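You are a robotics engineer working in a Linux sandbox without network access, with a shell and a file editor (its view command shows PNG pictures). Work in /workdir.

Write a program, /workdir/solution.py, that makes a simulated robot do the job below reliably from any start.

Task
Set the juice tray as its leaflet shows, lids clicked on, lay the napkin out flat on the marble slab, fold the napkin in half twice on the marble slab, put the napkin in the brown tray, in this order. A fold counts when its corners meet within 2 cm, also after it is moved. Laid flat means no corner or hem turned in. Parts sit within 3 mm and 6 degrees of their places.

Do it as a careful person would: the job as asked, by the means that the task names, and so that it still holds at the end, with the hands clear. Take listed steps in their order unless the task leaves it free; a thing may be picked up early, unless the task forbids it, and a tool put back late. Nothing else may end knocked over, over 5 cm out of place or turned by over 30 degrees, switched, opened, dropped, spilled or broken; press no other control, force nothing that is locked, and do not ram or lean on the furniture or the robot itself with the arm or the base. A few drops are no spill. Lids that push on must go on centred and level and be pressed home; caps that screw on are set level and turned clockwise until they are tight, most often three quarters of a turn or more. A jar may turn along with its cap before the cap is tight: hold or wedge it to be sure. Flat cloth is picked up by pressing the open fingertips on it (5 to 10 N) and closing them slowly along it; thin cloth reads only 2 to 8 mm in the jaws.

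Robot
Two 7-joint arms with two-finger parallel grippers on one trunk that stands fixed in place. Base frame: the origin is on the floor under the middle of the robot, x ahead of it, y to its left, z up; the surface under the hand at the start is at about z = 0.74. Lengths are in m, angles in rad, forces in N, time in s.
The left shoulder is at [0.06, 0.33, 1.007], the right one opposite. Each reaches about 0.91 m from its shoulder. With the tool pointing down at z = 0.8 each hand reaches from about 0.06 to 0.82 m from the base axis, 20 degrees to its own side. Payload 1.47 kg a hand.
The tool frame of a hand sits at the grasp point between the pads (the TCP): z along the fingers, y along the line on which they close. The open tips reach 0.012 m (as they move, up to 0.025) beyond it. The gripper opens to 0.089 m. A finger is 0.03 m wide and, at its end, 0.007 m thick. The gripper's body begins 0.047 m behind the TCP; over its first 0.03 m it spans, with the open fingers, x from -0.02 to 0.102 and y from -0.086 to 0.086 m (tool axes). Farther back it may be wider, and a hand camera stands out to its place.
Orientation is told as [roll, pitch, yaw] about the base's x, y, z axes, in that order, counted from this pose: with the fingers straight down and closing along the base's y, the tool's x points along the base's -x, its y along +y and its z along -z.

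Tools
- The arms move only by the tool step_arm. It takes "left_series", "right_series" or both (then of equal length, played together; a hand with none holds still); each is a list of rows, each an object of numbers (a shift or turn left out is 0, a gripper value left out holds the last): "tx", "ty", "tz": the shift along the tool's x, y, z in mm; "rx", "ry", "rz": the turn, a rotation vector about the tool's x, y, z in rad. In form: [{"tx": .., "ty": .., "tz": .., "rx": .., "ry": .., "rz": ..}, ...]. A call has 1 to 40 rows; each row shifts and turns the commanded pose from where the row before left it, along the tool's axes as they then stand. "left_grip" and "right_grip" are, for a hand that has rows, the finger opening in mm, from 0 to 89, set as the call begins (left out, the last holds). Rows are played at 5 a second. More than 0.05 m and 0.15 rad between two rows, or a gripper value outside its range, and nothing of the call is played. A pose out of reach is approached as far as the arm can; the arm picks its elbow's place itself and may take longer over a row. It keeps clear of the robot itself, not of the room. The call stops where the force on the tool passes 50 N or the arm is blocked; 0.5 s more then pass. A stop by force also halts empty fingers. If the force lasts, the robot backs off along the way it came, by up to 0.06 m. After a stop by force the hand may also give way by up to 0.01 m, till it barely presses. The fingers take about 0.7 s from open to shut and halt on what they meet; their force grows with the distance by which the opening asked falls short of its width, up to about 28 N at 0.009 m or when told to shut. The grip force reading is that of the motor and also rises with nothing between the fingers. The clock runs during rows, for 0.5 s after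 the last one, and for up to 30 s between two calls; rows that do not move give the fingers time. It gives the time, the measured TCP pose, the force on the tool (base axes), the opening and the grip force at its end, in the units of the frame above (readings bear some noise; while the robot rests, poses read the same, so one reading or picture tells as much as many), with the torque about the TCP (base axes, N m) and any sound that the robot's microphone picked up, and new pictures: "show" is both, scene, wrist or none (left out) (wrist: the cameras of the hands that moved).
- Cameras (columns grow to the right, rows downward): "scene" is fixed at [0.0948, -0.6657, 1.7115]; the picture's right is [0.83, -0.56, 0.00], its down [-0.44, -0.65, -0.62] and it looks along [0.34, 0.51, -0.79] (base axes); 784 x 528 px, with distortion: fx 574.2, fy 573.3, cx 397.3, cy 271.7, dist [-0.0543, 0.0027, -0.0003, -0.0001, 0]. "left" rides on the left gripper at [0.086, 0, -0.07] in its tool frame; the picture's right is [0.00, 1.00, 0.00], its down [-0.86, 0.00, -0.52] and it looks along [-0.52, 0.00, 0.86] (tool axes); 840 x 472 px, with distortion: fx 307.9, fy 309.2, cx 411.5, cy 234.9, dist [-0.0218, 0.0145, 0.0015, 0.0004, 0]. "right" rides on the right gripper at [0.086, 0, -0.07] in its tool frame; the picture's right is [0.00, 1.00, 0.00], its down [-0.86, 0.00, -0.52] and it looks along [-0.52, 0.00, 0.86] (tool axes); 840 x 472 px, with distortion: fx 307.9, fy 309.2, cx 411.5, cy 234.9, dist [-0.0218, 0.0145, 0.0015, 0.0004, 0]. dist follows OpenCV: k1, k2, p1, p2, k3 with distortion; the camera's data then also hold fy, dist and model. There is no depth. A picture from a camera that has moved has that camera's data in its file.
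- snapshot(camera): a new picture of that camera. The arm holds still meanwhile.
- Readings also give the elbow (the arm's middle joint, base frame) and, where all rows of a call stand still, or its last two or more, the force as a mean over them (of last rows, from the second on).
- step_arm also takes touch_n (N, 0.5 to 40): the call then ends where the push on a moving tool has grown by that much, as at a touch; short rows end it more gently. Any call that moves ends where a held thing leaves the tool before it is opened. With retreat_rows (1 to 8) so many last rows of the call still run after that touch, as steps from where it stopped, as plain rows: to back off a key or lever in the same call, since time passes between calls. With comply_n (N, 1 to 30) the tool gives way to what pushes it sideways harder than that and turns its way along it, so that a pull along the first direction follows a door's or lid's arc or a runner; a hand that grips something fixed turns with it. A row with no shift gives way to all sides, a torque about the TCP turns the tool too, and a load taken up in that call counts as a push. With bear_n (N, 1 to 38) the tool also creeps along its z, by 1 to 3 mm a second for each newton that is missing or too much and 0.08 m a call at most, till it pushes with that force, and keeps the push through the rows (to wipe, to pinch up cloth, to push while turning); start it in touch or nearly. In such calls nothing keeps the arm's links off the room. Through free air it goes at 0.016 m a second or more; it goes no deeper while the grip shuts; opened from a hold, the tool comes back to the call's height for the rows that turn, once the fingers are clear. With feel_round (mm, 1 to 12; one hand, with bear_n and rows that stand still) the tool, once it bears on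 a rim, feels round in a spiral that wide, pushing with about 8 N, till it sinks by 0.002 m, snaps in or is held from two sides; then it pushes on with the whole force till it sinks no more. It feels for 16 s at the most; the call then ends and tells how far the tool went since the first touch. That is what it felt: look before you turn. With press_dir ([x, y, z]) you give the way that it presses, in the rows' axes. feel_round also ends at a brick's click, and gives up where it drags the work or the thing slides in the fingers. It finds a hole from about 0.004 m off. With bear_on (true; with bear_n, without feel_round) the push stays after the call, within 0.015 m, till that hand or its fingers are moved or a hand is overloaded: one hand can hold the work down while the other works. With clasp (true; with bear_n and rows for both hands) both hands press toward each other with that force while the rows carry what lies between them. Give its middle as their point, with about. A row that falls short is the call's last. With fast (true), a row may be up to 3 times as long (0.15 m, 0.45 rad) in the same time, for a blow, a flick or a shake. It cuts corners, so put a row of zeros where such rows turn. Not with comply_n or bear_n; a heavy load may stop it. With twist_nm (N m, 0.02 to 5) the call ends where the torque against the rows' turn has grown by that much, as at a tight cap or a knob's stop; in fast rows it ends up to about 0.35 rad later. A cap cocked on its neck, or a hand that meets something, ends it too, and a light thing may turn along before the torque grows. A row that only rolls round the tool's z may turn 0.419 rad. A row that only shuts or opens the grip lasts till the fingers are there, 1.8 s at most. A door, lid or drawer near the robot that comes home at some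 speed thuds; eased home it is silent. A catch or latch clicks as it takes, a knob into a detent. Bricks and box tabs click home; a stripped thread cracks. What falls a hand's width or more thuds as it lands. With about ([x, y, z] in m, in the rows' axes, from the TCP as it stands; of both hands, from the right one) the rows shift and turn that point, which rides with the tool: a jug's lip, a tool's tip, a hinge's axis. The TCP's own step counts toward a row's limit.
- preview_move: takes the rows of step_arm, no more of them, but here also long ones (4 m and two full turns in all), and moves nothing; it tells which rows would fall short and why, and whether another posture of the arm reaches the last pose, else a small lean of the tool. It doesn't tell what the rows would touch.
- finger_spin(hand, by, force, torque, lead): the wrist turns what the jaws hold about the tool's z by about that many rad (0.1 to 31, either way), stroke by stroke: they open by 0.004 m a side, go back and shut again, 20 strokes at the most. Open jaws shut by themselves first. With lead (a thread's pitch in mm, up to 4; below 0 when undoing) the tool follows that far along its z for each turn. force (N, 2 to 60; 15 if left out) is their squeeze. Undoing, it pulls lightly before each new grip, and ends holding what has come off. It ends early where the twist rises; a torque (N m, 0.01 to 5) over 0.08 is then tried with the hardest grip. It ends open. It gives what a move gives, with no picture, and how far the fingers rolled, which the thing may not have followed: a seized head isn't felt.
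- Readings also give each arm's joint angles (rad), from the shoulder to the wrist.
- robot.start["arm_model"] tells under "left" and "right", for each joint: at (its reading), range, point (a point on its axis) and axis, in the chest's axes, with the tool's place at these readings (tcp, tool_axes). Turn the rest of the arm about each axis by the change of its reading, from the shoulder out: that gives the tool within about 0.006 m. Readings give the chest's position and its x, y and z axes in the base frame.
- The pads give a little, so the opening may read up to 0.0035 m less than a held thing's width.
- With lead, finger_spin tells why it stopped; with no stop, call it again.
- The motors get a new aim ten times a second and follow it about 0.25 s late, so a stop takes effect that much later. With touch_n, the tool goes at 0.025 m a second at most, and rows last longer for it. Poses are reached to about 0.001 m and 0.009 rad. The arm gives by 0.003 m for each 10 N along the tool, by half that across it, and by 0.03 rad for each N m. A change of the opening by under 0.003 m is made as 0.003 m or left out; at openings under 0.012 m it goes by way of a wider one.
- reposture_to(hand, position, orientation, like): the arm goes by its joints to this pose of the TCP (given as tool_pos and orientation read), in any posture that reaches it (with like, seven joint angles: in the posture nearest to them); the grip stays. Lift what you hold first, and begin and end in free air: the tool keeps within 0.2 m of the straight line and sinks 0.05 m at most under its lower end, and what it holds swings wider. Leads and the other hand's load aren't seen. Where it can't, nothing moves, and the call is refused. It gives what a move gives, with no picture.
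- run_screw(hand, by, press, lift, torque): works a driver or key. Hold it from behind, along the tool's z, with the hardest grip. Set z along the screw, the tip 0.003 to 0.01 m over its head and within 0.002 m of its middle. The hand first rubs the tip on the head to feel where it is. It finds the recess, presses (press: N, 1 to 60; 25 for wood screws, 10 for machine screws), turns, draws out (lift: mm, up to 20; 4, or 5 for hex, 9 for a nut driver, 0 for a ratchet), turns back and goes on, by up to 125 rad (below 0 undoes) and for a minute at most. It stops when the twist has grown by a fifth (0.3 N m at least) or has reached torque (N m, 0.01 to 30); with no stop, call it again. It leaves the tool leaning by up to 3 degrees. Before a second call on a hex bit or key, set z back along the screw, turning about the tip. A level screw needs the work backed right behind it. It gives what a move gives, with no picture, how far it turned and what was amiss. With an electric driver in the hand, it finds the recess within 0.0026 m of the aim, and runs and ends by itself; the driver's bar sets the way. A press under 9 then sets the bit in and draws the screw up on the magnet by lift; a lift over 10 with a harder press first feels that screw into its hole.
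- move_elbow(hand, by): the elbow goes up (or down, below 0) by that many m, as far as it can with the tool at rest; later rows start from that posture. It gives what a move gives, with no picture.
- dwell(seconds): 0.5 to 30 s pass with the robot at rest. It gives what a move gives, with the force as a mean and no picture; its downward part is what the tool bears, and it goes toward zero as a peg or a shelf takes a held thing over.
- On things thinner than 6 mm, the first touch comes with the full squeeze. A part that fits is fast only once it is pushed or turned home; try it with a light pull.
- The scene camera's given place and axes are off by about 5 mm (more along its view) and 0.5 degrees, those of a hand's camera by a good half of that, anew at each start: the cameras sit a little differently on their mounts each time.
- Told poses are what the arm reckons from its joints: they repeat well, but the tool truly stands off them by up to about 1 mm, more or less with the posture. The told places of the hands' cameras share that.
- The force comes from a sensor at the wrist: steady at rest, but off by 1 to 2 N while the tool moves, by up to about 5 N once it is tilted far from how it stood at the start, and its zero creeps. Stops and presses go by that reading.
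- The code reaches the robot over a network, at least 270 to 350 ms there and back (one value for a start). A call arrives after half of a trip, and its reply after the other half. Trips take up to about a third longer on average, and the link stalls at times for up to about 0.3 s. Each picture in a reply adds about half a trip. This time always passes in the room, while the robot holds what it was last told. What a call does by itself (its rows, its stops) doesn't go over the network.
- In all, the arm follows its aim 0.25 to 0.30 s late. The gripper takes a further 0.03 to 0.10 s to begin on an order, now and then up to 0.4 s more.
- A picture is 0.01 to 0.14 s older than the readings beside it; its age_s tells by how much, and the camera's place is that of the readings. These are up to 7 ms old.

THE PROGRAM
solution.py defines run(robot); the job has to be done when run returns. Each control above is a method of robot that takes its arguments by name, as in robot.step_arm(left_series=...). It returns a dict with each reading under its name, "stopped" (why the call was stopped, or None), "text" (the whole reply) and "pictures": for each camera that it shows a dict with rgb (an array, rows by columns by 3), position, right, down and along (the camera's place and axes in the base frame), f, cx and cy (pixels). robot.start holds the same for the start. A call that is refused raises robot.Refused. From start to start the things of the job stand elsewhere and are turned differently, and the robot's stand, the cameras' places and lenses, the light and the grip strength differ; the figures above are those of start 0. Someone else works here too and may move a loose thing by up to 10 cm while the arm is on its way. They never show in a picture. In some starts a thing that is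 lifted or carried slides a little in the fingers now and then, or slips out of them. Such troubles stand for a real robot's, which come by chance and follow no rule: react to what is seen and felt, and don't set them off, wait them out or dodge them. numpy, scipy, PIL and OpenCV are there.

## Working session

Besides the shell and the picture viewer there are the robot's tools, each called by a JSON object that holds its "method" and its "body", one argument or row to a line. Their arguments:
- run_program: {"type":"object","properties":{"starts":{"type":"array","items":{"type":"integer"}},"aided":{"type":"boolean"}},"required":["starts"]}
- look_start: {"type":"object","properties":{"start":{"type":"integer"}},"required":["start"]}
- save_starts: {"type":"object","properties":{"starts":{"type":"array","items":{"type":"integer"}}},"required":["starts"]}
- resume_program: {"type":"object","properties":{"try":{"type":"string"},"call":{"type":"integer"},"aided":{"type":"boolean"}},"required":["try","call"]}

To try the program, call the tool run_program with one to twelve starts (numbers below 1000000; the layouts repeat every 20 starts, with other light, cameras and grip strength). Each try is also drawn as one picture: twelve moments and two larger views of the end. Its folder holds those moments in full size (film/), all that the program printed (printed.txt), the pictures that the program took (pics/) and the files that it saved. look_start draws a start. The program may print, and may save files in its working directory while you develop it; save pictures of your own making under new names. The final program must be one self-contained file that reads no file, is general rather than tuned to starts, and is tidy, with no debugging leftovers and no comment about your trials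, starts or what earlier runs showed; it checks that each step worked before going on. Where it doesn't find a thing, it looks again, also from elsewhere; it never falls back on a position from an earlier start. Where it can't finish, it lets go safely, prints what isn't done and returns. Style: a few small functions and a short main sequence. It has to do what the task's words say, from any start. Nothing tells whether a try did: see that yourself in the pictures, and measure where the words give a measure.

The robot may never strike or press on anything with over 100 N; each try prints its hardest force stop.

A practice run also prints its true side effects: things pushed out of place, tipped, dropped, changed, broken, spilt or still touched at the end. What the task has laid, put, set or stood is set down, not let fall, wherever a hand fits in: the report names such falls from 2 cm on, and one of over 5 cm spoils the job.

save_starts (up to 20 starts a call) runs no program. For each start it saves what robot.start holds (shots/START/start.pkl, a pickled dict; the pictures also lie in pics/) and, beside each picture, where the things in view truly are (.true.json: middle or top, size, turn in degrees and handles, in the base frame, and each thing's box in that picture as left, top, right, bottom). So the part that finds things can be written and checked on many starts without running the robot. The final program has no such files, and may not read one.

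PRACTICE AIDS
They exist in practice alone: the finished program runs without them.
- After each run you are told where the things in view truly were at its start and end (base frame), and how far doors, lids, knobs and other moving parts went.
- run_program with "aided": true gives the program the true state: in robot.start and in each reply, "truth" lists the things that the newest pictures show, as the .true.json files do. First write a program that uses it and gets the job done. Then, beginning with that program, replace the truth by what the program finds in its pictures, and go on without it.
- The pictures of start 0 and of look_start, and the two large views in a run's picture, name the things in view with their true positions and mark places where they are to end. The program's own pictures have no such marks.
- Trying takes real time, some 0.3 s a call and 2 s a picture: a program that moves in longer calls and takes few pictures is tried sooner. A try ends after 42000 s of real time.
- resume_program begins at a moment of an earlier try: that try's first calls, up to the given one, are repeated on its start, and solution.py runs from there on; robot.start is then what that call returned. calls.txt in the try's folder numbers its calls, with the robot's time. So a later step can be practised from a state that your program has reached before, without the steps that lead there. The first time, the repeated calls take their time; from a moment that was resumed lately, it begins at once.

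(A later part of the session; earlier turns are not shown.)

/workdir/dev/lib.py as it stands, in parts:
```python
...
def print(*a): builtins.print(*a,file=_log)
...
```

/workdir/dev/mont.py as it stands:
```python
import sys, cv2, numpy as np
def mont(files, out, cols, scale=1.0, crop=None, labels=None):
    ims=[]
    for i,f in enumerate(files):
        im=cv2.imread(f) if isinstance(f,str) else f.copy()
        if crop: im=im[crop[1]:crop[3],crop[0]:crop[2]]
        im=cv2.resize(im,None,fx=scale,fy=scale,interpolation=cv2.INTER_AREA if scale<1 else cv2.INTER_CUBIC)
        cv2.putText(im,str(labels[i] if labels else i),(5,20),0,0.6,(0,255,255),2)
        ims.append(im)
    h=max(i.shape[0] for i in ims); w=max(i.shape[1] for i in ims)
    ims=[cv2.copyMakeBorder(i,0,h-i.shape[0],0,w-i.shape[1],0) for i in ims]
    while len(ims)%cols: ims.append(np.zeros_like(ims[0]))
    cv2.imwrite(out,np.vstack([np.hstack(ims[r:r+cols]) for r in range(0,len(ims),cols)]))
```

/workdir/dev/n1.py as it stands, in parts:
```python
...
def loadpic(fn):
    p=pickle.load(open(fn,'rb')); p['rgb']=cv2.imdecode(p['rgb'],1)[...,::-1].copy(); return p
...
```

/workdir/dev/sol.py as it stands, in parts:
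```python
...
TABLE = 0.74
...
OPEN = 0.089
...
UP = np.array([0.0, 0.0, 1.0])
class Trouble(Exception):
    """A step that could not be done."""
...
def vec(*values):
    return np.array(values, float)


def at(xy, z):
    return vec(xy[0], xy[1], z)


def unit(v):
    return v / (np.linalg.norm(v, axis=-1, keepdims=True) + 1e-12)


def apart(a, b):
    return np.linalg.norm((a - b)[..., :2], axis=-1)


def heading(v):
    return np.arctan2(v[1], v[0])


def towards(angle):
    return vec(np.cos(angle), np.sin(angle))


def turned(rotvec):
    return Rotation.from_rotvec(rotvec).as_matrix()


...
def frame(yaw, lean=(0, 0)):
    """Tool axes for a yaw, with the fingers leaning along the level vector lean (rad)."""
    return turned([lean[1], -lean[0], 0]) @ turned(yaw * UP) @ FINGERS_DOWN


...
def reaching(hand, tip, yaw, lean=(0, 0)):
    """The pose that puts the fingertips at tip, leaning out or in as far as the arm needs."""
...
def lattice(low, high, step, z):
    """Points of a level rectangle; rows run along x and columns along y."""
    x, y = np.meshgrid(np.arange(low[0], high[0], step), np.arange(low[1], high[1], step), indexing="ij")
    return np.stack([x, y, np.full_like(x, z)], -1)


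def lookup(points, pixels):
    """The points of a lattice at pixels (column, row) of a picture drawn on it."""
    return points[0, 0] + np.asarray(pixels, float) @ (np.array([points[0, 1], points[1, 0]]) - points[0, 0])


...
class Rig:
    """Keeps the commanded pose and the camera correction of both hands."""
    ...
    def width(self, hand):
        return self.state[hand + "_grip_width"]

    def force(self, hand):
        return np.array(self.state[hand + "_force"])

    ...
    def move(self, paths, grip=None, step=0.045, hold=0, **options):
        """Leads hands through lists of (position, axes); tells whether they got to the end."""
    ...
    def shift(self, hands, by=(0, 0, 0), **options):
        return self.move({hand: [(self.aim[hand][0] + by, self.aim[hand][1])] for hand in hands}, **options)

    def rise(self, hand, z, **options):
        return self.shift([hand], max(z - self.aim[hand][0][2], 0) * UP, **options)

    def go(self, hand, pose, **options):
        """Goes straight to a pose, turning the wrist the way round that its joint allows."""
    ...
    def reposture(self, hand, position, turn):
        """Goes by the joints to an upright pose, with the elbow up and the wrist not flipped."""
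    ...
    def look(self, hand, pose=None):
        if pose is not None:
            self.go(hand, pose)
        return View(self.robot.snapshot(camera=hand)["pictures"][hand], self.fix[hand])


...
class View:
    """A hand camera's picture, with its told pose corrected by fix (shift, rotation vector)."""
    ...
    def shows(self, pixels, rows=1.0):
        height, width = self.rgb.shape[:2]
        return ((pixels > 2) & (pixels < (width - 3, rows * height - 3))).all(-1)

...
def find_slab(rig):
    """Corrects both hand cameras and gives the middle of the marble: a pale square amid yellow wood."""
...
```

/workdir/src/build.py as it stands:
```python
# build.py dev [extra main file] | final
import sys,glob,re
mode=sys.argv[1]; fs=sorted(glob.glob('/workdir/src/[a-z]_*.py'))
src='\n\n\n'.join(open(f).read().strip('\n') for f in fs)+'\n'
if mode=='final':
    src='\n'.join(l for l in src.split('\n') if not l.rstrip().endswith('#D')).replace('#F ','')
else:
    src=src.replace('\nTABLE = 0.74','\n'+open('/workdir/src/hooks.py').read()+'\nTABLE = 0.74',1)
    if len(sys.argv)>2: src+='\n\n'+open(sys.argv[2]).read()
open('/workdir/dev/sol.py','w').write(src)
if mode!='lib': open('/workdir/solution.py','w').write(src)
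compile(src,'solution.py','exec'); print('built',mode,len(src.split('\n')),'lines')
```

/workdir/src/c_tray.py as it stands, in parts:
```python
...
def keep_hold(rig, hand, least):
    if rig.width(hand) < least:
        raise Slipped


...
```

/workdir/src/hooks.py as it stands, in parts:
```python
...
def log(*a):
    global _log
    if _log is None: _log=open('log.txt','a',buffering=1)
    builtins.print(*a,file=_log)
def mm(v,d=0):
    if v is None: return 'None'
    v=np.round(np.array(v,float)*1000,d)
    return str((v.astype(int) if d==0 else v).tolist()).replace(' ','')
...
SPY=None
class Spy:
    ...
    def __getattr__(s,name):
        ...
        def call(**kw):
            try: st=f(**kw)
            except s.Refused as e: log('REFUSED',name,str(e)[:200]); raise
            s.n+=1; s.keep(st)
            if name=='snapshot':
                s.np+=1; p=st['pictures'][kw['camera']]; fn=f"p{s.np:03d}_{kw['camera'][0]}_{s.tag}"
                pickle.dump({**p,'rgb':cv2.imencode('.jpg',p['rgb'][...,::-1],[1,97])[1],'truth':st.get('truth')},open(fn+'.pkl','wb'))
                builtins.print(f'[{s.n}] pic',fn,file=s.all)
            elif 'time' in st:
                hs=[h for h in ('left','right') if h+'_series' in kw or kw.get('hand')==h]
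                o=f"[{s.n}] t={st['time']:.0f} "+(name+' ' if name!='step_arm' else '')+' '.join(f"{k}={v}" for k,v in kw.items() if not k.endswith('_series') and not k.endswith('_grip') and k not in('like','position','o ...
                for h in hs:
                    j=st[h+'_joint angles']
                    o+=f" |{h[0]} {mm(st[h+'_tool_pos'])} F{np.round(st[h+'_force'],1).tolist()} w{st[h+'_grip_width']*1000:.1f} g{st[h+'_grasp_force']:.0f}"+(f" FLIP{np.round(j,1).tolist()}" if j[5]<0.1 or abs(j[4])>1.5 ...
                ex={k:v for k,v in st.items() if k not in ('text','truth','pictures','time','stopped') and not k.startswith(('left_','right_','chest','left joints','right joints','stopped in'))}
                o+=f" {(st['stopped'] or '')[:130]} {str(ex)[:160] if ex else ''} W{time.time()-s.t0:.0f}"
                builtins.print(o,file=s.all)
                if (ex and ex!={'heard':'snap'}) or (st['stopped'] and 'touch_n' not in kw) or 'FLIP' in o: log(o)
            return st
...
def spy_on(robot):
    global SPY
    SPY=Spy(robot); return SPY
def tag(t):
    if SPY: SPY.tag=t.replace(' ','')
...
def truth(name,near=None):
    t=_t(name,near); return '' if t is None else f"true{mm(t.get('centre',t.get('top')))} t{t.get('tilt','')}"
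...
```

View /workdir/dev/m1.png

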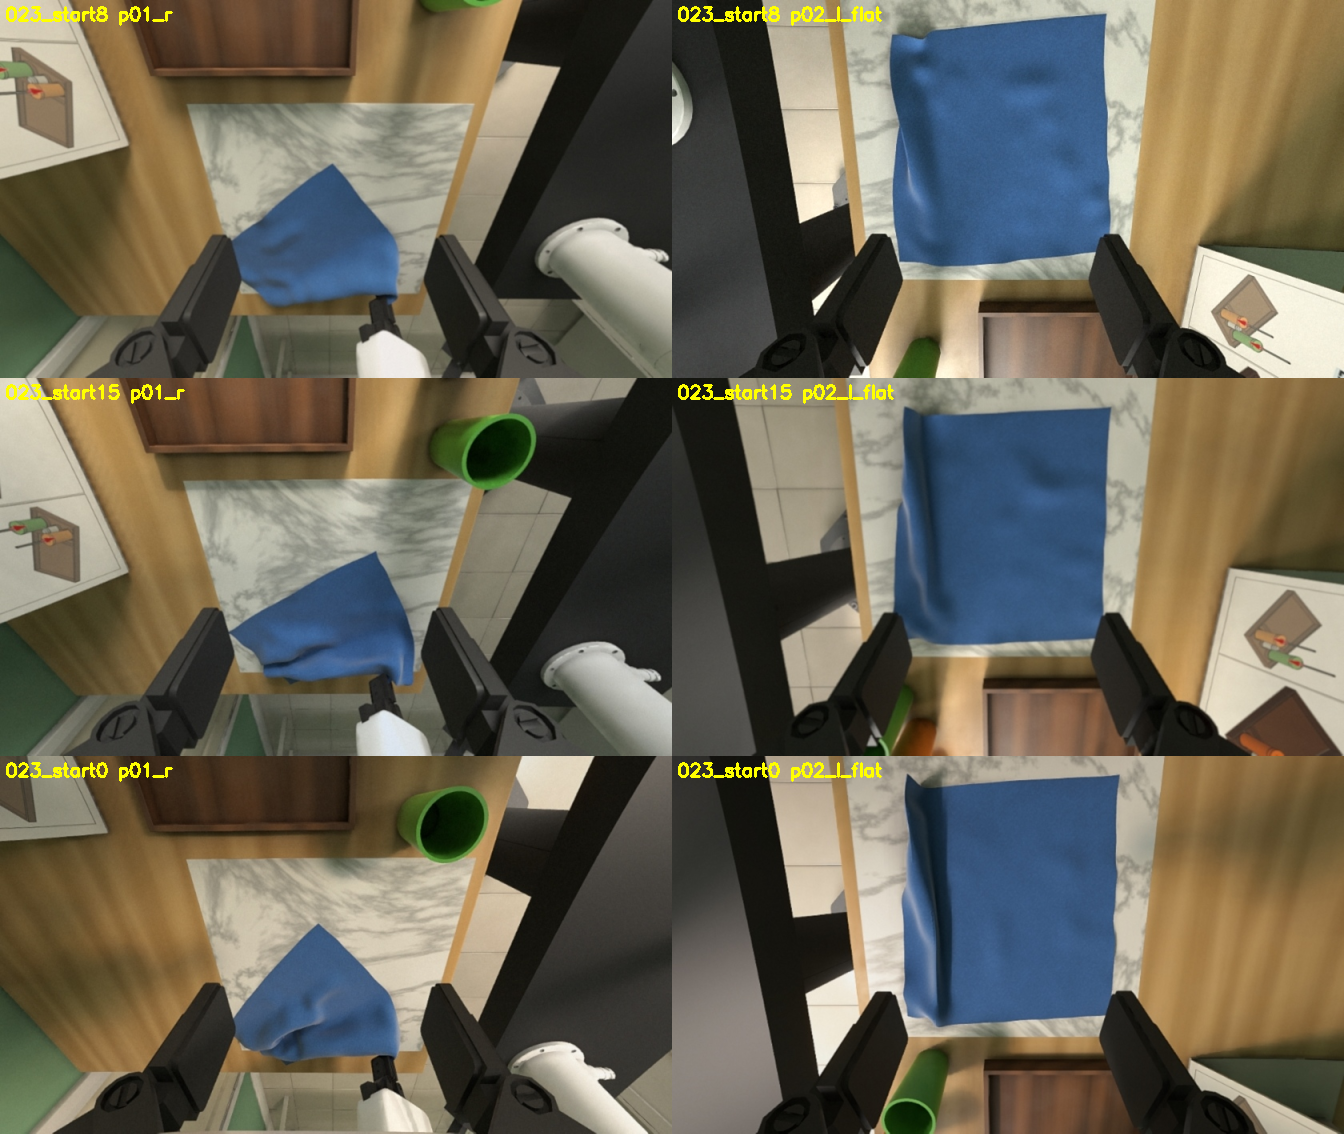

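```bash
cd /workdir; cat > src/d_napkin.py <<'EOF'
# ---------------------------------------------------------------- seeing the napkin

SIDE = 0.273
HANDS = ("left", "right")
OUTWARD = {"left": 1, "right": -1}


class Sheet:
    """The napkin as one view shows it on the table: its outline and the box round that."""

    def __init__(self, view, centre):
        self.points = lattice(centre - 0.36, centre + 0.36, 0.001, TABLE + 0.002)
        pixels = view.pixels(self.points)
        self.top = cv2.remap(view.rgb, pixels, None, cv2.INTER_LINEAR) + 8.0
        self.blueness = np.log(self.top[..., 2] / self.top[..., 0]) * view.shows(pixels)
        mask = ndimage.binary_opening(self.blueness > 0.36, iterations=2).astype(np.uint8)
        contours = cv2.findContours(mask, cv2.RETR_EXTERNAL, cv2.CHAIN_APPROX_NONE)[0]
        contour = max(contours, key=cv2.contourArea, default=np.zeros((1, 1, 2), np.int32))
        self.outline, self.area = lookup(self.points, contour[:, 0])[:, :2], 1e-6 * cv2.contourArea(contour)
        self.angle = (np.radians(45 - cv2.minAreaRect(contour)[2]) % (np.pi / 2)) - np.pi / 4
        self.axes = np.array([towards(self.angle), towards(self.angle + np.pi / 2)])
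        local = self.outline @ self.axes.T
        self.size, self.middle = np.ptp(local, axis=0), (local.min(0) + local.max(0)) / 2 @ self.axes

    def corner(self, ahead, left):
        """The outline's point that lies farthest along one of the box's diagonals."""
        return self.outline[(self.outline @ (vec(ahead, left) @ self.axes)).argmax()]

    def hem(self, ahead, left):
        """The middle between the two corners on one side of the box."""
        return (self.corner(ahead + left, left + ahead) + self.corner(ahead - left, left - ahead)) / 2

    def tips(self):
        """The outline's sharp points, each with the direction into the cloth and how far it is from square."""
        before, after = (unit(np.roll(self.outline, k, 0) - self.outline) for k in (28, -28))
        angle = np.arctan2(before[:, 0] * after[:, 1] - before[:, 1] * after[:, 0], (before * after).sum(1)) % (2 * np.pi)
        sharp = (angle == ndimage.minimum_filter1d(angle, 41, mode="wrap")) & (angle < 2.3)
        return list(zip(self.outline[sharp], unit(before + after)[sharp], abs(angle[sharp] - 1.6)))

    def is_flat(self):
        corners = [self.corner(*way) for way in ((1, 1), (1, -1), (-1, -1), (-1, 1))]
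        sides = apart(np.array(corners), np.roll(corners, 1, 0))
        return sides.min() > SIDE - 0.014 and self.area > 0.955 * SIDE ** 2

    def is_folded(self, depth, width):
        return (abs(self.size - (depth, width)) < 0.014).all() and self.area > 0.88 * self.size.prod()


def look_down(rig, centre):
    rig.rise("left", 0.88)
    rig.go("left", reaching("left", at(centre - (0, 0.02), TABLE + 0.215), 4.71, (0, 0.4)), grip=OPEN)
    return Sheet(rig.look("left"), centre)


def find_napkin(rig, centre):
    """The napkin as seen from straight above it."""
    for offset in ((0, 0), (0.2, 0), (0, 0.2), (0, -0.3)):
        sheet = look_down(rig, centre + offset)
        if sheet.area > 0.004:
            sheet = sheet if apart(sheet.middle, centre + offset) < 0.06 else look_down(rig, sheet.middle)
            show(sheet)  #D
            return sheet
    raise Trouble("the napkin was not found")


# ---------------------------------------------------------------- handling cloth

def paths(way):
    """Each hand's list of poses, from a list of both hands' poses."""
    return {hand: [poses[hand] for poses in way] for hand in way[0]}


def press(rig, spots, opening, force):
    """Sets the fingertips down on the cloth; spots holds each hand's place and yaw."""
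    low = {}
    for hand, (spot, yaw) in spots.items():
        rig.go(hand, reaching(hand, at(spot, TABLE + 0.07), yaw), grip=opening)
        position, axes = reaching(hand, at(spot, TABLE + 0.007), yaw)
        tips_back = 0.013 * (max(opening - 0.02, 0) / 0.069) ** 2.2
        low[hand] = [(position + (abs(axes[2, :2]) @ (0.015, opening / 2 + 0.007) - tips_back) * UP, axes)]
    rig.move(low, step=0.03)
    rig.shift(spots, hold=4, bear_n=force)


def shut(rig, hands, **options):
    """Shuts the fingers on cloth, anew where they have halted with little force."""
    for _ in range(3):
        rig.shift(hands, grip=0, hold=1)
        log('   shut', hold_state(rig, hands))  #D
        hands = [hand for hand in hands if rig.state[hand + "_grasp_force"] < 15 or rig.width(hand) > 0.008]
        if not hands:
            break
        rig.shift(hands, grip=max(map(rig.width, hands)) + 0.004, hold=2, **options)


def pinch(rig, spots, opening):
    press(rig, spots, opening, 8)
    rig.shift(spots, grip=0.0045, hold=2, bear_n=8)
    shut(rig, list(spots), bear_n=3)
    rig.shift(spots, 0.02 * UP, step=0.01)
    keep_cloth(rig, spots)


def keep_cloth(rig, hands):
    log('   hold', hold_state(rig, hands))  #D
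    for hand in hands:
        keep_hold(rig, hand, 0.001)


def slide(rig, spots, opening, by, turn=0.0):
    """Shifts and turns the cloth under lightly pressing fingertips."""
    press(rig, spots, opening, 3)
    rig.move({hand: [(rig.aim[hand][0] + at(by, 0) * part, turned(turn * part * UP) @ rig.aim[hand][1])
                     for part in (0.5, 1)] for hand in spots}, step=0.012, bear_n=3)
    rig.shift(spots, 0.05 * UP)


def stand_back(rig, slab):
    """Takes the right hand out of the left hand's way and view."""
    rig.rise("right", 1.0)
    rig.go("right", (vec(0.36, min(slab[1] - 0.4, -0.2), 1.0), frame(1.9)))


# ---------------------------------------------------------------- laying flat

def take_corner(rig, hand, sheet, cost):
    """Pinches the sharp point of the outline that costs least."""
    point, inward, _ = min(sheet.tips(), key=lambda tip: cost(tip[0]) + 0.06 * tip[2])
    yaw = heading(inward) - OUTWARD[hand] * np.pi / 2
    log('   corner', hand, mm(point), round(yaw, 2), [(mm(t[0]), round(t[2], 1)) for t in sheet.tips()])  #D
    pinch(rig, {hand: (point + 0.036 * inward, yaw)}, 0.048)


def spread(rig, slab, sheet):
    """Takes the napkin by two neighbouring corners, lets it hang and lays it down toward the robot."""
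    def hem(x, height, half=0.105, lean=0.0):
        return {hand: reaching(hand, at(slab + (x, side * half), TABLE + height), -side * 2.356, (lean, -side * lean))
                for hand, side in OUTWARD.items()}

    take_corner(rig, "left", sheet, lambda point: point @ (0.7, -0.7))
    near = np.clip((0.39, 0.33), slab + (-0.125, 0.05), slab + (-0.08, 0.12))
    rig.rise("left", TABLE + 0.075)
    rig.go("left", reaching("left", at(near, TABLE + 0.05), -2.356), step=0.025)
    keep_cloth(rig, ["left"])
    middle = near + (0.08, -0.16)
    rig.go("right", reaching("right", at(middle - (0, 0.06), TABLE + 0.2), 1.57, (0, -0.3)), grip=OPEN)
    tag('second')  #D
    sheet = Sheet(rig.look("right"), middle)
    show(sheet)  #D
    take_corner(rig, "right", sheet, lambda point: point[1] + abs(apart(point, near) - 0.23))
    rig.move(paths([hem(-0.03, 0.12, 0.095), hem(0.05, 0.22, 0.095), hem(0.1, 0.29, 0.095), hem(0.19, 0.29)]),
             step=0.025, hold=4)
    keep_cloth(rig, HANDS)
    rig.move(paths([hem(0.19, 0.25), hem(0.14, 0.225), hem(0.09, 0.18), hem(0, 0.08), hem(-0.08, 0.035)]), step=0.02)
    keep_cloth(rig, HANDS)
    rig.move(paths([hem(-0.101, 0.035, 0.126)]), grip=0.05, step=0.01)
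    rig.shift(HANDS, 0.08 * UP)


def smooth(rig, slab, sheet):
    """Draws the far corners away, which rolls out what is left of the near hem's ridge."""
    spots = {hand: (sheet.corner(1, side) - (0.025, 0.03 * side) @ sheet.axes, -side * np.pi / 2)
             for hand, side in OUTWARD.items()}
    slide(rig, spots, 0.02, (SIDE + 0.012 - sheet.size[0]) * sheet.axes[0])


def lay_flat(rig, slab):
    smoothed = 2
    for _ in range(10):
        stand_back(rig, slab)
        tag('flat')  #D
        sheet = find_napkin(rig, slab)
        if sheet.is_flat():
            return sheet
        if sheet.area > 0.8 * SIDE ** 2 and smoothed < 2:
            smooth(rig, slab, sheet)
            smoothed += 1
        else:
            spread(rig, slab, sheet)
            smoothed = 0
    raise Trouble("the napkin does not lie flat")


# ---------------------------------------------------------------- folding

def fold_once(rig, slab, sheet):
    """Lifts the napkin by its midline and lays the two hanging halves down together."""
    def crease(x, height, lean=0.0):
        return {hand: reaching(hand, vec(goal + x, slab[1] + side * half, TABLE + height), -side * np.pi / 2, (lean, 0))
                for hand, side in OUTWARD.items()}

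    across = unit(sheet.hem(0, 1) - sheet.hem(0, -1))
    spots = {hand: (sheet.hem(0, side) - 0.028 * side * across, heading(-side * across)) for hand, side in OUTWARD.items()}
    half, goal = apart(spots["left"][0], spots["right"][0]) / 2, np.clip(0.36, slab[0] - 0.14, slab[0]) + 0.03
    pinch(rig, spots, 0.06)
    rig.move(paths([crease(sheet.middle[0] - goal, 0.134), crease(0.2, 0.139)]), step=0.025, hold=3)
    keep_cloth(rig, HANDS)
    rig.move(paths([crease(0.18, 0.114), crease(0.14, 0.096, 0.05), crease(0.09, 0.079, 0.15),
                    crease(0.04, 0.045, 0.35), crease(0, 0.014, 0.55)]), step=0.02)
    rig.shift(HANDS, grip=0.02, hold=1)
    rig.move(paths([crease(-0.035, 0.032, 0.55), crease(-0.035, 0.1, 0.3), crease(0, 0.2)]), step=0.02)
    stand_back(rig, slab)
    rig.reposture("left", at(slab, 1.0), 4.4)
    tag('strip')  #D
    return find_napkin(rig, vec(goal + 0.04, slab[1]))
EOF
cat >> src/hooks.py <<'EOF'
def hold_state(rig,hs): return ' '.join(f"{h[0]}:w{rig.width(h)*1000:.1f},g{rig.state[h+'_grasp_force']:.0f}" for h in hs)
def nap():
    t=SPY.truth.get('napkin') if SPY else None
    if not t: return ''
    c=np.array(t[0]['own_corners']); d=lambda i,j:np.linalg.norm(c[i]-c[j])
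    g=sorted([d(0,1),d(1,2),d(2,3),d(3,0),d(0,2),d(1,3)])
    return f"open {t[0]['lies_open']} top {mm(t[0]['top_z']-0.74)} "+(f"gaps {mm(g[:2])}" if g[1]<0.06 and g[5]>0.15 else f"gap {mm(g[5])}" if g[5]<=0.15 else mm(c-[0,0,0.74]))
def show(s): log(f'  [{SPY.n}] SHEET p{SPY.np}',SPY.tag,'mid',mm(s.middle),'size',mm(s.size),'ang',round(s.angle,2),'area',round(s.area/SIDE**2,3),'|',nap())
EOF
cat > dev/x_cl.py <<'EOF'
def run(robot):
    robot = spy_on(robot); rig = Rig(robot)
    try:
        slab=find_slab(rig); log('SLAB', mm(slab), truth('marble slab'))
        pickle.dump((slab,rig.fix),open('state.pk','wb'))
        rig.reposture("left", at(slab, 1.0), 4.4)
        sheet=lay_flat(rig,slab)
        fold_once(rig,slab,sheet)
    except Exception: log(traceback.format_exc()[-400:])
EOF
sed -i 's/for _ in range(10):/for _ in range(4):/' src/d_napkin.py
python src/build.py dev dev/x_cl.py; cd dev; cat > n2.py <<'EOF'
from n1 import *
for fn,S in (('023_start8/p01_r',(.45,.27)),('023_start8/p02_l_flat',(.45,.27)),('023_start0/p02_l_flat',(.45,.14)),('035_start0/p05_l_fold2',(.45,.14)),('035_start0/p01_l_over',(.45,.24)),('024_start0/p01_l_flat',(.45,.14))):
    p=loadpic('/workdir/runs/'+fn+'.pkl'); s=Sheet(View(p,np.zeros(6)),np.array(S))
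    t=[t for t in p['truth'] if t['name']=='napkin'][0]
    print(fn,mm(s.middle),mm(s.size),round(s.angle,2),round(s.area/SIDE**2,3),t['lies_open'],s.is_flat(),[(mm(a),np.round(b,1),round(c,2)) for a,b,c in s.tips()],mm(np.array(t['own_corners'])[:,:2]),mm(s.hem(0,1)),mm(s.hem(1,0)))
EOF
python n2.py
```

```text
built dev 976 lines
023_start8/p01_r [480,382] [274,304] 0.65 0.761 0.71 False [('[367,450]', array([0.6, 0.8]), 0.66)] [[555,480],[671,354],[462,178],[383,401]] [453,469] [594,401]
023_start8/p02_l_flat [456,264] [270,277] 0.09 0.909 0.91 False [] [[581,414],[608,144],[338,128],[384,387]] [460,402] [580,279]
023_start0/p02_l_flat [472,113] [262,291] 0.0 0.894 0.88 False [('[371,227]', array([-0.9,  0.5]), 0.16), ('[371,226]', array([-0.9,  0.5]), 0.16), ('[377,16]', array([0., 1.]), 1.39)] [[588,255],[601,-17],[343,-18],[373,244]] [477,257] [593,120]
035_start0/p05_l_fold2 [438,179] [146,142] -0.03 0.263 0.27 False [] [[501,105],[506,110],[498,113],[500,108]] [442,248] [509,178]
035_start0/p01_l_over [439,254] [140,273] 0.0 0.494 0.5 False [] [[507,395],[508,124],[498,126],[506,392]] [442,387] [505,255]
024_start0/p01_l_flat [527,127] [278,281] 0.04 1.009 0.99 True [('[612,19]', array([ 0.2, -1. ]), 0.03)] [[656,271],[668,-6],[398,-9],[383,258]] [521,266] [664,135]
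```

```bash
cd /workdir; python - <<'EOF'
p='src/d_napkin.py'; s=open(p).read()
s=s.replace('''        before, after = (unit(np.roll(self.outline, k, 0) - self.outline) for k in (28, -28))
        angle = np.arctan2(before[:, 0] * after[:, 1] - before[:, 1] * after[:, 0], (before * after).sum(1)) % (2 * np.pi)
''','''        before, after = (unit(np.roll(self.outline, k, 0) - self.outline) for k in (28, -28))
        angle = (heading(before.T) - heading(after.T)) % (2 * np.pi)
''')
open(p,'w').write(s)
EOF
python src/build.py dev dev/x_cl.py; cd dev; python n2.py | cut -c1-330
```

```text
built dev 976 lines
023_start8/p01_r [480,382] [274,304] 0.65 0.761 0.71 False [('[463,181]', array([0.1, 1. ]), 0.06), ('[572,478]', array([-0.3, -0.9]), 0.54), ('[351,475]', array([ 0.1, -1. ]), 0.81)] [[555,480],[671,354],[462,178],[383,401]] [453,469] [594,401]
023_start8/p02_l_flat [456,264] [270,277] 0.09 0.909 0.91 False [('[333,131]', array([0.7, 0.7]), 0.08), ('[585,144]', array([-0.6,  0.8]), 0.64), ('[576,411]', array([-0.7, -0.7]), 0.03), ('[574,413]', array([-0.7, -0.8]), 0.03), ('[348,393]', array([ 0.6, -0.8]), 0.11)] [[581,414],[608,144],[338,128],[384,387]] [460,402] [580,
023_start0/p02_l_flat [472,113] [262,291] 0.0 0.894 0.88 False [('[344,-12]', array([0.6, 0.8]), 0.02), ('[383,-33]', array([0.3, 1. ]), 0.68), ('[384,-33]', array([0.3, 1. ]), 0.68), ('[599,-14]', array([-0.7,  0.7]), 0.18), ('[590,256]', array([-0.7, -0.7]), 0.06), ('[362,256]', array([ 0.7, -0.7]), 0.69), ('[359,226]', array(
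035_start0/p05_l_fold2 [438,179] [146,142] -0.03 0.263 0.27 False [('[366,116]', array([0.8, 0.6]), 0.04), ('[507,113]', array([-0.8,  0.6]), 0.15), ('[512,245]', array([-0.8, -0.7]), 0.04), ('[371,250]', array([ 0.7, -0.7]), 0.08)] [[501,105],[506,110],[498,113],[500,108]] [442,248] [509,178]
035_start0/p01_l_over [439,254] [140,273] 0.0 0.494 0.5 False [('[369,119]', array([0.7, 0.7]), 0.14), ('[508,126]', array([-0.8,  0.6]), 0.15), ('[502,387]', array([-0.6, -0.8]), 0.22), ('[376,386]', array([ 0.7, -0.7]), 0.32)] [[507,395],[508,124],[498,126],[506,392]] [442,387] [505,255]
024_start0/p01_l_flat [527,127] [278,281] 0.04 1.009 0.99 True [('[400,-11]', array([0.6, 0.8]), 0.04), ('[592,-10]', array([-0.5,  0.9]), 0.45), ('[668,-5]', array([-0.7,  0.8]), 0.1), ('[657,273]', array([-0.7, -0.7]), 0.01), ('[384,259]', array([ 0.8, -0.6]), 0.08)] [[656,271],[668,-6],[398,-9],[383,258]] [521,266] [664,135]
```

{"method": "run_program", "body": {
  "starts": [1,3,4,5,7,8,10,11,12,14],
  "aided": true
}}

```text
start 1: the program ran to its end; ended at 114 s after 54 calls; force stops 0; side effects: blue napkin is still touched; picture: runs/042_start1/film.png
truly, at the start (base frame, m): white spice shaker middle [0.394, -0.28, 0.767], turned 161.0 degrees; green juice cup middle [0.38, 0.045, 0.782], turned -125.0 degrees; steel straw middle [0.456, -0.309, 0.82], turned -117.0 degrees; orange juice cup middle [0.398, -0.06, 0.782], turned -89.0 degrees; steel straw middle [0.496, -0.329, 0.82], turned -117.0 degrees; green cup lid middle [0.326, -0.241, 0.754], turned 178.0 degrees; orange cup lid middle [0.342, -0.15, 0.754], turned 62.0 degrees; napkin middle [0.705, 0.302, 0.756], its own corners [[0.777, 0.391, 0.746], [0.805, 0.328, 0.747], [0.748,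 0.169, 0.741], [0.601, 0.333, 0.741]], 36% lying open; marble slab top [0.465, 0.275, 0.74], turned -90.0 degrees; brown tray top [0.545, -0.035, 0.746], turned -90.0 degrees; brown tray middle [0.545, -0.09, 0.751], turned -90.0 degrees; steel straw holder middle [0.476, -0.319, 0.762], turned -117.0 degrees; black pulp beaker middle [0.355, -0.372, 0.767], turned -90.0 degrees; green pusher middle [0.52, -0.41, 0.781], turned -90.0 degrees; green froth sieve middle [0.44, -0.405, 0.752], turned -90.0 degrees; clear shot beaker middle [0.355, -0.457, 0.767], turned -90.0 degrees
truly, at the end (base frame, m): white spice shaker middle [0.394, -0.28, 0.767], turned 161.0 degrees; green juice cup middle [0.38, 0.045, 0.782], turned -125.0 degrees; steel straw middle [0.456, -0.309, 0.82], turned -117.0 degrees; orange juice cup middle [0.398, -0.06, 0.782], turned -89.0 degrees; steel straw middle [0.496, -0.329, 0.82], turned -117.0 degrees; green cup lid middle [0.326, -0.241, 0.754], turned 178.0 degrees; orange cup lid middle [0.342, -0.15, 0.754], turned 62.0 degrees; napkin middle [0.612, 0.381, 0.893], its own corners [[0.621, 0.455, 0.825], [0.61, 0.376, 0.741], [0.604, 0.384, 0.845], [0.614, 0.387, 1.015]], 15% lying open; marble slab top [0.465, 0.275, 0.74], turned -90.0 degrees; brown tray top [0.545, -0.035, 0.746], turned -90.0 degrees; leaflet middle [0.819, -0.091, 0.873], turned -81.0 degrees; brown tray middle [0.545, -0.09, 0.751], turned -90.0 degrees

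start 3: the program ran to its end; ended at 217 s after 104 calls; force stops 0; side effects: none; picture: runs/042_start3/film.png
truly, at the start (base frame, m): white spice shaker middle [0.444, -0.357, 0.767], turned -85.0 degrees; green juice cup middle [0.329, 0.044, 0.783], turned 0.0 degrees; steel straw middle [0.551, -0.393, 0.82], turned -77.0 degrees; orange juice cup middle [0.312, -0.068, 0.782], turned 84.0 degrees; steel straw middle [0.594, -0.383, 0.82], turned -77.0 degrees; green cup lid middle [0.319, -0.308, 0.754], turned 128.0 degrees; orange cup lid middle [0.317, -0.189, 0.754], turned -129.0 degrees; napkin middle [0.658, 0.247, 0.754], its own corners [[0.72, 0.298, 0.768], [0.772, 0.245, 0.742], [0.665, 0.106, 0.776], [0.551, 0.286, 0.749]], 39% lying open; marble slab top [0.415, 0.225, 0.74], turned -90.0 degrees; brown tray top [0.495, -0.085, 0.746], turned -90.0 degrees; brown tray middle [0.495, -0.14, 0.751], turned -90.0 degrees; green pusher middle [0.47, -0.46, 0.781], turned -90.0 degrees; black pulp beaker middle [0.305, -0.422, 0.767], turned -90.0 degrees; steel straw holder middle [0.573, -0.388, 0.762], turned -77.0 degrees; green froth sieve middle [0.39, -0.455, 0.752], turned -90.0 degrees; leaflet middle [0.754, -0.033, 0.873], turned -89.0 degrees
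truly, at the end (base frame, m): white spice shaker middle [0.444, -0.357, 0.767], turned -85.0 degrees; green juice cup middle [0.329, 0.044, 0.783], turned 0.0 degrees; steel straw middle [0.551, -0.393, 0.82], turned -77.0 degrees; orange juice cup middle [0.312, -0.068, 0.782], turned 84.0 degrees; steel straw middle [0.594, -0.383, 0.82], turned -77.0 degrees; green cup lid middle [0.319, -0.308, 0.754], turned 128.0 degrees; orange cup lid middle [0.317, -0.189, 0.754], turned -129.0 degrees; napkin middle [0.408, 0.222, 0.741], its own corners [[0.541, 0.364, 0.741], [0.547, 0.091, 0.741], [0.283, 0.085, 0.741], [0.318, 0.303, 0.741]], 96% lying open; marble slab top [0.415, 0.225, 0.74], turned -90.0 degrees; brown tray top [0.495, -0.085, 0.746], turned -90.0 degrees; brown tray middle [0.495, -0.14, 0.751], turned -90.0 degrees

start 4: the program ran to its end; ended at 313 s after 144 calls; force stops 0; side effects: none; picture: runs/042_start4/film.png
truly, at the start (base frame, m): white spice shaker middle [0.335, -0.13, 0.767], turned -156.0 degrees; green juice cup middle [0.336, 0.022, 0.782], turned 125.0 degrees; steel straw middle [0.505, -0.371, 0.82], turned -63.0 degrees; orange juice cup middle [0.308, -0.255, 0.782], turned 179.0 degrees; steel straw middle [0.544, -0.351, 0.82], turned -63.0 degrees; green cup lid middle [0.352, -0.345, 0.754], turned -109.0 degrees; orange cup lid middle [0.385, -0.253, 0.754], turned -102.0 degrees; napkin middle [0.6, 0.241, 0.759], its own corners [[0.69, 0.269, 0.758], [0.707, 0.205, 0.741], [0.58, 0.111, 0.756], [0.558, 0.313, 0.761]], 34% lying open; marble slab top [0.465, 0.225, 0.74], turned -90.0 degrees; brown tray top [0.545, -0.085, 0.746], turned -90.0 degrees; clear juicing bowl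 middle [0.38, -0.65, 0.767], turned -90.0 degrees; clear shot beaker middle [0.355, -0.507, 0.767], turned -90.0 degrees; orange shaft seal middle [0.455, -0.535, 0.746], turned -90.0 degrees; white wiper cage middle [0.37, -0.805, 0.771], turned -70.0 degrees; black pulp beaker middle [0.355, -0.422, 0.767], turned -90.0 degrees; green froth sieve middle [0.44, -0.455, 0.752], turned -90.0 degrees
truly, at the end (base frame, m): green juice cup middle [0.336, 0.022, 0.782], turned 125.0 degrees; steel straw middle [0.505, -0.371, 0.82], turned -63.0 degrees; orange juice cup middle [0.308, -0.255, 0.782], turned 179.0 degrees; steel straw middle [0.544, -0.351, 0.82], turned -63.0 degrees; green cup lid middle [0.352, -0.345, 0.754], turned -109.0 degrees; orange cup lid middle [0.385, -0.253, 0.754], turned -102.0 degrees; napkin middle [0.407, 0.223, 0.749], its own corners [[0.548, 0.257, 0.741], [0.399, 0.085, 0.741], [0.435, 0.258, 0.741], [0.358, 0.338, 0.741]], 52% lying open; marble slab top [0.465, 0.225, 0.74], turned -90.0 degrees; brown tray top [0.545, -0.085, 0.746], turned -90.0 degrees; brown tray middle [0.545, -0.14, 0.751], turned -90.0 degrees

start 5: the program ran to its end; ended at 216 s after 104 calls; force stops 0; side effects: none; picture: runs/042_start5/film.png
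truly, at the start (base frame, m): white spice shaker middle [0.465, -0.314, 0.767], turned 37.0 degrees; green juice cup middle [0.388, 0.086, 0.783], turned -8.0 degrees; steel straw middle [0.527, -0.324, 0.82], turned -87.0 degrees; orange juice cup middle [0.345, -0.016, 0.782], turned 60.0 degrees; steel straw middle [0.571, -0.321, 0.82], turned -87.0 degrees; green cup lid middle [0.356, -0.298, 0.754], turned 89.0 degrees; orange cup lid middle [0.373, -0.116, 0.754], turned -103.0 degrees; napkin middle [0.665, 0.306, 0.759], its own corners [[0.735, 0.372, 0.741], [0.776, 0.311, 0.741], [0.656, 0.164, 0.776], [0.558, 0.367, 0.741]], 39% lying open; marble slab top [0.465, 0.275, 0.74], turned -90.0 degrees; brown tray top [0.545, -0.035, 0.746], turned -90.0 degrees; brown tray middle [0.545, -0.09, 0.751], turned -90.0 degrees; black pulp beaker middle [0.355, -0.372, 0.767], turned -90.0 degrees; steel straw holder middle [0.549, -0.322, 0.762], turned -87.0 degrees; green pusher middle [0.52, -0.41, 0.781], turned -90.0 degrees; green froth sieve middle [0.44, -0.405, 0.752], turned -90.0 degrees; clear shot beaker middle [0.355, -0.457, 0.767], turned -90.0 degrees
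truly, at the end (base frame, m): white spice shaker middle [0.465, -0.314, 0.767], turned 37.0 degrees; green juice cup middle [0.388, 0.086, 0.783], turned -8.0 degrees; steel straw middle [0.527, -0.324, 0.82], turned -87.0 degrees; orange juice cup middle [0.345, -0.016, 0.782], turned 60.0 degrees; steel straw middle [0.571, -0.321, 0.82], turned -87.0 degrees; orange cup lid middle [0.373, -0.116, 0.754], turned -103.0 degrees; napkin middle [0.443, 0.304, 0.742], its own corners [[0.548, 0.467, 0.741], [0.6, 0.2, 0.741], [0.331, 0.152, 0.743], [0.364, 0.386, 0.741]], 93% lying open; marble slab top [0.465, 0.275, 0.74], turned -90.0 degrees; brown tray top [0.545, -0.035, 0.746], turned -90.0 degrees; brown tray middle [0.545, -0.09, 0.751], turned -90.0 degrees

start 7: the program ran to its end; ended at 104 s after 53 calls; force stops 0; side effects: blue napkin is still touched; picture: runs/042_start7/film.png
truly, at the start (base frame, m): white spice shaker middle [0.487, -0.423, 0.767], turned 169.0 degrees; green juice cup middle [0.209, -0.042, 0.782], turned 42.0 degrees; steel straw middle [0.387, -0.398, 0.82], turned -82.0 degrees; orange juice cup middle [0.252, -0.136, 0.782], turned -69.0 degrees; steel straw middle [0.431, -0.392, 0.82], turned -82.0 degrees; green cup lid middle [0.287, -0.329, 0.754], turned -74.0 degrees; orange cup lid middle [0.235, -0.245, 0.754], turned -88.0 degrees; napkin middle [0.519, 0.201, 0.755], its own corners [[0.593, 0.254, 0.757], [0.625, 0.206, 0.741], [0.556, 0.066, 0.747], [0.391, 0.229, 0.741]], 41% lying open; marble slab top [0.365, 0.175, 0.74], turned -90.0 degrees; brown tray top [0.445, -0.135, 0.746], turned -90.0 degrees; brown tray middle [0.445, -0.19, 0.751], turned -90.0 degrees; steel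 straw holder middle [0.409, -0.395, 0.762], turned -82.0 degrees; leaflet middle [0.707, -0.221, 0.873], turned -83.0 degrees; green pusher middle [0.42, -0.51, 0.781], turned -90.0 degrees; black pulp beaker middle [0.255, -0.472, 0.767], turned -90.0 degrees; green froth sieve middle [0.34, -0.505, 0.752], turned -90.0 degrees
truly, at the end (base frame, m): white spice shaker middle [0.487, -0.423, 0.767], turned 169.0 degrees; green juice cup middle [0.209, -0.042, 0.782], turned 42.0 degrees; steel straw middle [0.387, -0.398, 0.82], turned -82.0 degrees; orange juice cup middle [0.252, -0.136, 0.782], turned -69.0 degrees; steel straw middle [0.431, -0.392, 0.82], turned -82.0 degrees; green cup lid middle [0.287, -0.329, 0.754], turned -74.0 degrees; orange cup lid middle [0.235, -0.245, 0.754], turned -88.0 degrees; napkin middle [0.387, 0.237, 0.75], its own corners [[0.49, 0.365, 0.741], [0.553, 0.172, 0.741], [0.303, 0.078, 0.741], [0.274, 0.304, 0.774]], 80% lying open; marble slab top [0.365, 0.175, 0.74], turned -90.0 degrees; brown tray top [0.445, -0.135, 0.746], turned -90.0 degrees; brown tray middle [0.445, -0.19, 0.751], turned -90.0 degrees

start 8: the program ran to its end; ended at 109 s after 53 calls; force stops 0; side effects: blue napkin is still touched; picture: runs/042_start8/film.png
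truly, at the start (base frame, m): white spice shaker middle [0.615, -0.302, 0.767], turned -12.0 degrees; green juice cup middle [0.361, -0.009, 0.782], turned 137.0 degrees; steel straw middle [0.512, -0.303, 0.82], turned -102.0 degrees; orange juice cup middle [0.327, -0.109, 0.782], turned -176.0 degrees; steel straw middle [0.555, -0.312, 0.82], turned -102.0 degrees; green cup lid middle [0.323, -0.262, 0.754], turned 59.0 degrees; orange cup lid middle [0.434, -0.326, 0.754], turned -9.0 degrees; napkin middle [0.651, 0.337, 0.755], its own corners [[0.705, 0.415, 0.751], [0.761, 0.356, 0.741], [0.705, 0.202, 0.741], [0.531, 0.348, 0.741]], 41% lying open; marble slab top [0.465, 0.275, 0.74], turned -90.0 degrees; brown tray top [0.545, -0.035, 0.746], turned -90.0 degrees; black pulp beaker middle [0.355, -0.372, 0.767], turned -90.0 degrees; steel straw holder middle [0.534, -0.308, 0.762], turned -102.0 degrees; green froth sieve middle [0.44, -0.405, 0.752], turned -90.0 degrees; green pusher middle [0.52, -0.41, 0.781], turned -90.0 degrees; brown tray middle [0.545, -0.09, 0.751], turned -90.0 degrees; clear shot beaker middle [0.355, -0.457, 0.767], turned -90.0 degrees
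truly, at the end (base frame, m): white spice shaker middle [0.615, -0.302, 0.767], turned -12.0 degrees; green juice cup middle [0.361, -0.009, 0.782], turned 137.0 degrees; steel straw middle [0.512, -0.303, 0.82], turned -102.0 degrees; orange juice cup middle [0.327, -0.109, 0.782], turned -176.0 degrees; steel straw middle [0.555, -0.312, 0.82], turned -102.0 degrees; orange cup lid middle [0.434, -0.326, 0.754], turned -9.0 degrees; napkin middle [0.487, 0.317, 0.752], its own corners [[0.557, 0.454, 0.741], [0.661, 0.296, 0.741], [0.441, 0.153, 0.741], [0.376, 0.355, 0.764]], 73% lying open; marble slab top [0.465, 0.275, 0.74], turned -90.0 degrees; brown tray middle [0.545, -0.09, 0.751], turned -90.0 degrees; leaflet middle [0.806, -0.062, 0.873], turned -92.0 degrees

start 10: the program ran to its end; ended at 112 s after 54 calls; force stops 0; side effects: blue napkin is still touched; picture: runs/042_start10/film.png
truly, at the start (base frame, m): white spice shaker middle [0.614, -0.407, 0.767], turned -146.0 degrees; green juice cup middle [0.427, -0.007, 0.783], turned -180.0 degrees; steel straw middle [0.504, -0.43, 0.82], turned -72.0 degrees; orange juice cup middle [0.336, -0.054, 0.782], turned 54.0 degrees; steel straw middle [0.546, -0.416, 0.82], turned -72.0 degrees; green cup lid middle [0.423, -0.333, 0.754], turned -64.0 degrees; orange cup lid middle [0.404, -0.236, 0.754], turned -113.0 degrees; napkin middle [0.723, 0.229, 0.756], its own corners [[0.825, 0.267, 0.741], [0.819, 0.181, 0.742], [0.633, 0.101, 0.769], [0.68, 0.334, 0.741]], 40% lying open; marble slab top [0.515, 0.175, 0.74], turned -90.0 degrees; brown tray top [0.595, -0.135, 0.746], turned -90.0 degrees; clear shot beaker middle [0.405, -0.557, 0.767], turned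 -90.0 degrees; clear juicing bowl middle [0.43, -0.7, 0.767], turned -90.0 degrees; black pulp beaker middle [0.405, -0.472, 0.767], turned -90.0 degrees; white wiper cage middle [0.42, -0.855, 0.771], turned -70.0 degrees; orange shaft seal middle [0.505, -0.585, 0.746], turned -90.0 degrees; green froth sieve middle [0.49, -0.505, 0.752], turned -90.0 degrees
truly, at the end (base frame, m): white spice shaker middle [0.614, -0.407, 0.767], turned -146.0 degrees; green juice cup middle [0.427, -0.007, 0.783], turned -180.0 degrees; steel straw middle [0.504, -0.43, 0.82], turned -72.0 degrees; orange juice cup middle [0.336, -0.054, 0.782], turned 54.0 degrees; steel straw middle [0.546, -0.416, 0.82], turned -72.0 degrees; green cup lid middle [0.423, -0.333, 0.754], turned -64.0 degrees; orange cup lid middle [0.404, -0.236, 0.754], turned -113.0 degrees; napkin middle [0.706, 0.288, 0.896], its own corners [[0.74, 0.317, 0.835], [0.739, 0.286, 0.741], [0.604, 0.215, 0.839], [0.686, 0.292, 1.013]], 20% lying open; marble slab top [0.515, 0.175, 0.74], turned -90.0 degrees; brown tray top [0.595, -0.135, 0.746], turned -90.0 degrees; leaflet middle [0.859, -0.087, 0.873], turned -94.0 degrees; brown tray middle [0.595, -0.19, 0.751], turned -90.0 degrees

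start 11: the program ran to its end; ended at 111 s after 55 calls; force stops 0; side effects: blue napkin is still touched; picture: runs/042_start11/film.png
truly, at the start (base frame, m): white spice shaker middle [0.728, -0.39, 0.767], turned -52.0 degrees; green juice cup middle [0.361, -0.05, 0.782], turned -85.0 degrees; steel straw middle [0.497, -0.417, 0.82], turned -94.0 degrees; orange juice cup middle [0.378, -0.154, 0.782], turned 97.0 degrees; steel straw middle [0.541, -0.419, 0.82], turned -94.0 degrees; green cup lid middle [0.378, -0.333, 0.754], turned 15.0 degrees; orange cup lid middle [0.353, -0.236, 0.754], turned 167.0 degrees; napkin middle [0.641, 0.227, 0.759], its own corners [[0.735, 0.262, 0.742], [0.711, 0.163, 0.741], [0.564, 0.111, 0.784], [0.581, 0.319, 0.741]], 38% lying open; marble slab top [0.465, 0.175, 0.74], turned -90.0 degrees; brown tray top [0.545, -0.135, 0.746], turned -90.0 degrees; brown tray middle [0.545, -0.19, 0.751], turned -90.0 degrees; steel straw holder middle [0.519, -0.418, 0.762], turned -94.0 degrees; black pulp beaker middle [0.355, -0.472, 0.767], turned -90.0 degrees; green pusher middle [0.52, -0.51, 0.781], turned -90.0 degrees; green froth sieve middle [0.44, -0.505, 0.752], turned -90.0 degrees
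truly, at the end (base frame, m): white spice shaker middle [0.728, -0.39, 0.767], turned -52.0 degrees; green juice cup middle [0.361, -0.05, 0.782], turned -85.0 degrees; steel straw middle [0.497, -0.417, 0.82], turned -94.0 degrees; orange juice cup middle [0.378, -0.154, 0.782], turned 97.0 degrees; steel straw middle [0.541, -0.419, 0.82], turned -94.0 degrees; green cup lid middle [0.378, -0.333, 0.754], turned 15.0 degrees; orange cup lid middle [0.353, -0.236, 0.754], turned 167.0 degrees; napkin middle [0.469, 0.284, 0.756], its own corners [[0.599, 0.368, 0.741], [0.605, 0.235, 0.741], [0.353, 0.164, 0.741], [0.383, 0.359, 0.747]], 55% lying open; marble slab top [0.465, 0.175, 0.74], turned -90.0 degrees; brown tray top [0.545, -0.135, 0.746], turned -90.0 degrees; brown tray middle [0.545, -0.19, 0.751], turned -90.0 degrees

start 12: the program ran to its end; ended at 104 s after 53 calls; force stops 0; side effects: blue napkin is still touched; picture: runs/042_start12/film.png
truly, at the start (base frame, m): white spice shaker middle [0.356, -0.357, 0.767], turned -60.0 degrees; green juice cup middle [0.335, 0.039, 0.783], turned 72.0 degrees; steel straw middle [0.445, -0.33, 0.82], turned -114.0 degrees; orange juice cup middle [0.334, -0.077, 0.782], turned -90.0 degrees; steel straw middle [0.486, -0.348, 0.82], turned -114.0 degrees; green cup lid middle [0.354, -0.274, 0.754], turned -89.0 degrees; orange cup lid middle [0.33, -0.191, 0.754], turned -11.0 degrees; napkin middle [0.638, 0.246, 0.759], its own corners [[0.727, 0.285, 0.742], [0.708, 0.188, 0.741], [0.585, 0.112, 0.763], [0.561, 0.339, 0.741]], 39% lying open; marble slab top [0.465, 0.225, 0.74], turned -90.0 degrees; brown tray top [0.515, -0.064, 0.746], turned -89.0 degrees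; steel straw holder middle [0.466, -0.339, 0.762], turned -114.0 degrees; brown tray middle [0.516, -0.119, 0.751], turned -89.0 degrees; black pulp beaker middle [0.355, -0.422, 0.767], turned -90.0 degrees; green pusher middle [0.52, -0.46, 0.781], turned -90.0 degrees; green froth sieve middle [0.44, -0.455, 0.752], turned -90.0 degrees; clear shot beaker middle [0.355, -0.507, 0.767], turned -90.0 degrees
truly, at the end (base frame, m): white spice shaker middle [0.356, -0.357, 0.767], turned -60.0 degrees; green juice cup middle [0.335, 0.039, 0.783], turned 72.0 degrees; steel straw middle [0.445, -0.33, 0.82], turned -114.0 degrees; orange juice cup middle [0.334, -0.077, 0.782], turned -90.0 degrees; steel straw middle [0.486, -0.348, 0.82], turned -114.0 degrees; green cup lid middle [0.354, -0.274, 0.754], turned -89.0 degrees; orange cup lid middle [0.33, -0.191, 0.754], turned -11.0 degrees; napkin middle [0.494, 0.293, 0.749], its own corners [[0.589, 0.413, 0.741], [0.666, 0.244, 0.741], [0.427, 0.136, 0.741], [0.378, 0.337, 0.773]], 73% lying open; marble slab top [0.465, 0.225, 0.74], turned -90.0 degrees; brown tray top [0.515, -0.064, 0.746], turned -89.0 degrees; brown tray middle [0.516, -0.119, 0.751], turned -89.0 degrees

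start 14: the program ran to its end; ended at 229 s after 106 calls; force stops 0; side effects: none; picture: runs/042_start14/film.png
truly, at the start (base frame, m): white spice shaker middle [0.311, -0.286, 0.767], turned 95.0 degrees; green juice cup middle [0.276, 0.044, 0.782], turned 133.0 degrees; steel straw middle [0.489, -0.339, 0.82], turned -71.0 degrees; orange juice cup middle [0.262, -0.05, 0.782], turned -130.0 degrees; steel straw middle [0.531, -0.325, 0.82], turned -71.0 degrees; green cup lid middle [0.217, -0.261, 0.754], turned -123.0 degrees; orange cup lid middle [0.267, -0.149, 0.754], turned -83.0 degrees; napkin middle [0.585, 0.291, 0.755], its own corners [[0.648, 0.351, 0.779], [0.697, 0.286, 0.741], [0.615, 0.174, 0.766], [0.469, 0.331, 0.741]], 41% lying open; marble slab top [0.365, 0.275, 0.74], turned -90.0 degrees; brown tray top [0.445, -0.035, 0.746], turned -90.0 degrees; leaflet middle [0.723, -0.054, 0.873], turned -81.0 degrees; steel straw holder middle [0.51, -0.332, 0.762], turned -71.0 degrees; brown tray middle [0.445, -0.09, 0.751], turned -90.0 degrees; red feed hopper middle [0.515, -0.425, 0.76], turned -90.0 degrees; green pusher middle [0.42, -0.41, 0.781], turned -90.0 degrees; green froth sieve middle [0.34, -0.405, 0.752], turned -90.0 degrees
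truly, at the end (base frame, m): white spice shaker middle [0.311, -0.286, 0.767], turned 95.0 degrees; green juice cup middle [0.276, 0.044, 0.782], turned 133.0 degrees; steel straw middle [0.489, -0.339, 0.82], turned -71.0 degrees; orange juice cup middle [0.262, -0.05, 0.782], turned -130.0 degrees; green cup lid middle [0.217, -0.261, 0.754], turned -123.0 degrees; orange cup lid middle [0.267, -0.149, 0.754], turned -83.0 degrees; napkin middle [0.357, 0.283, 0.742], its own corners [[0.5, 0.413, 0.741], [0.484, 0.14, 0.741], [0.219, 0.16, 0.741], [0.246, 0.417, 0.741]], 96% lying open; marble slab top [0.365, 0.275, 0.74], turned -90.0 degrees; brown tray top [0.445, -0.035, 0.746], turned -90.0 degrees; brown tray middle [0.445, -0.09, 0.751], turned -90.0 degrees
```

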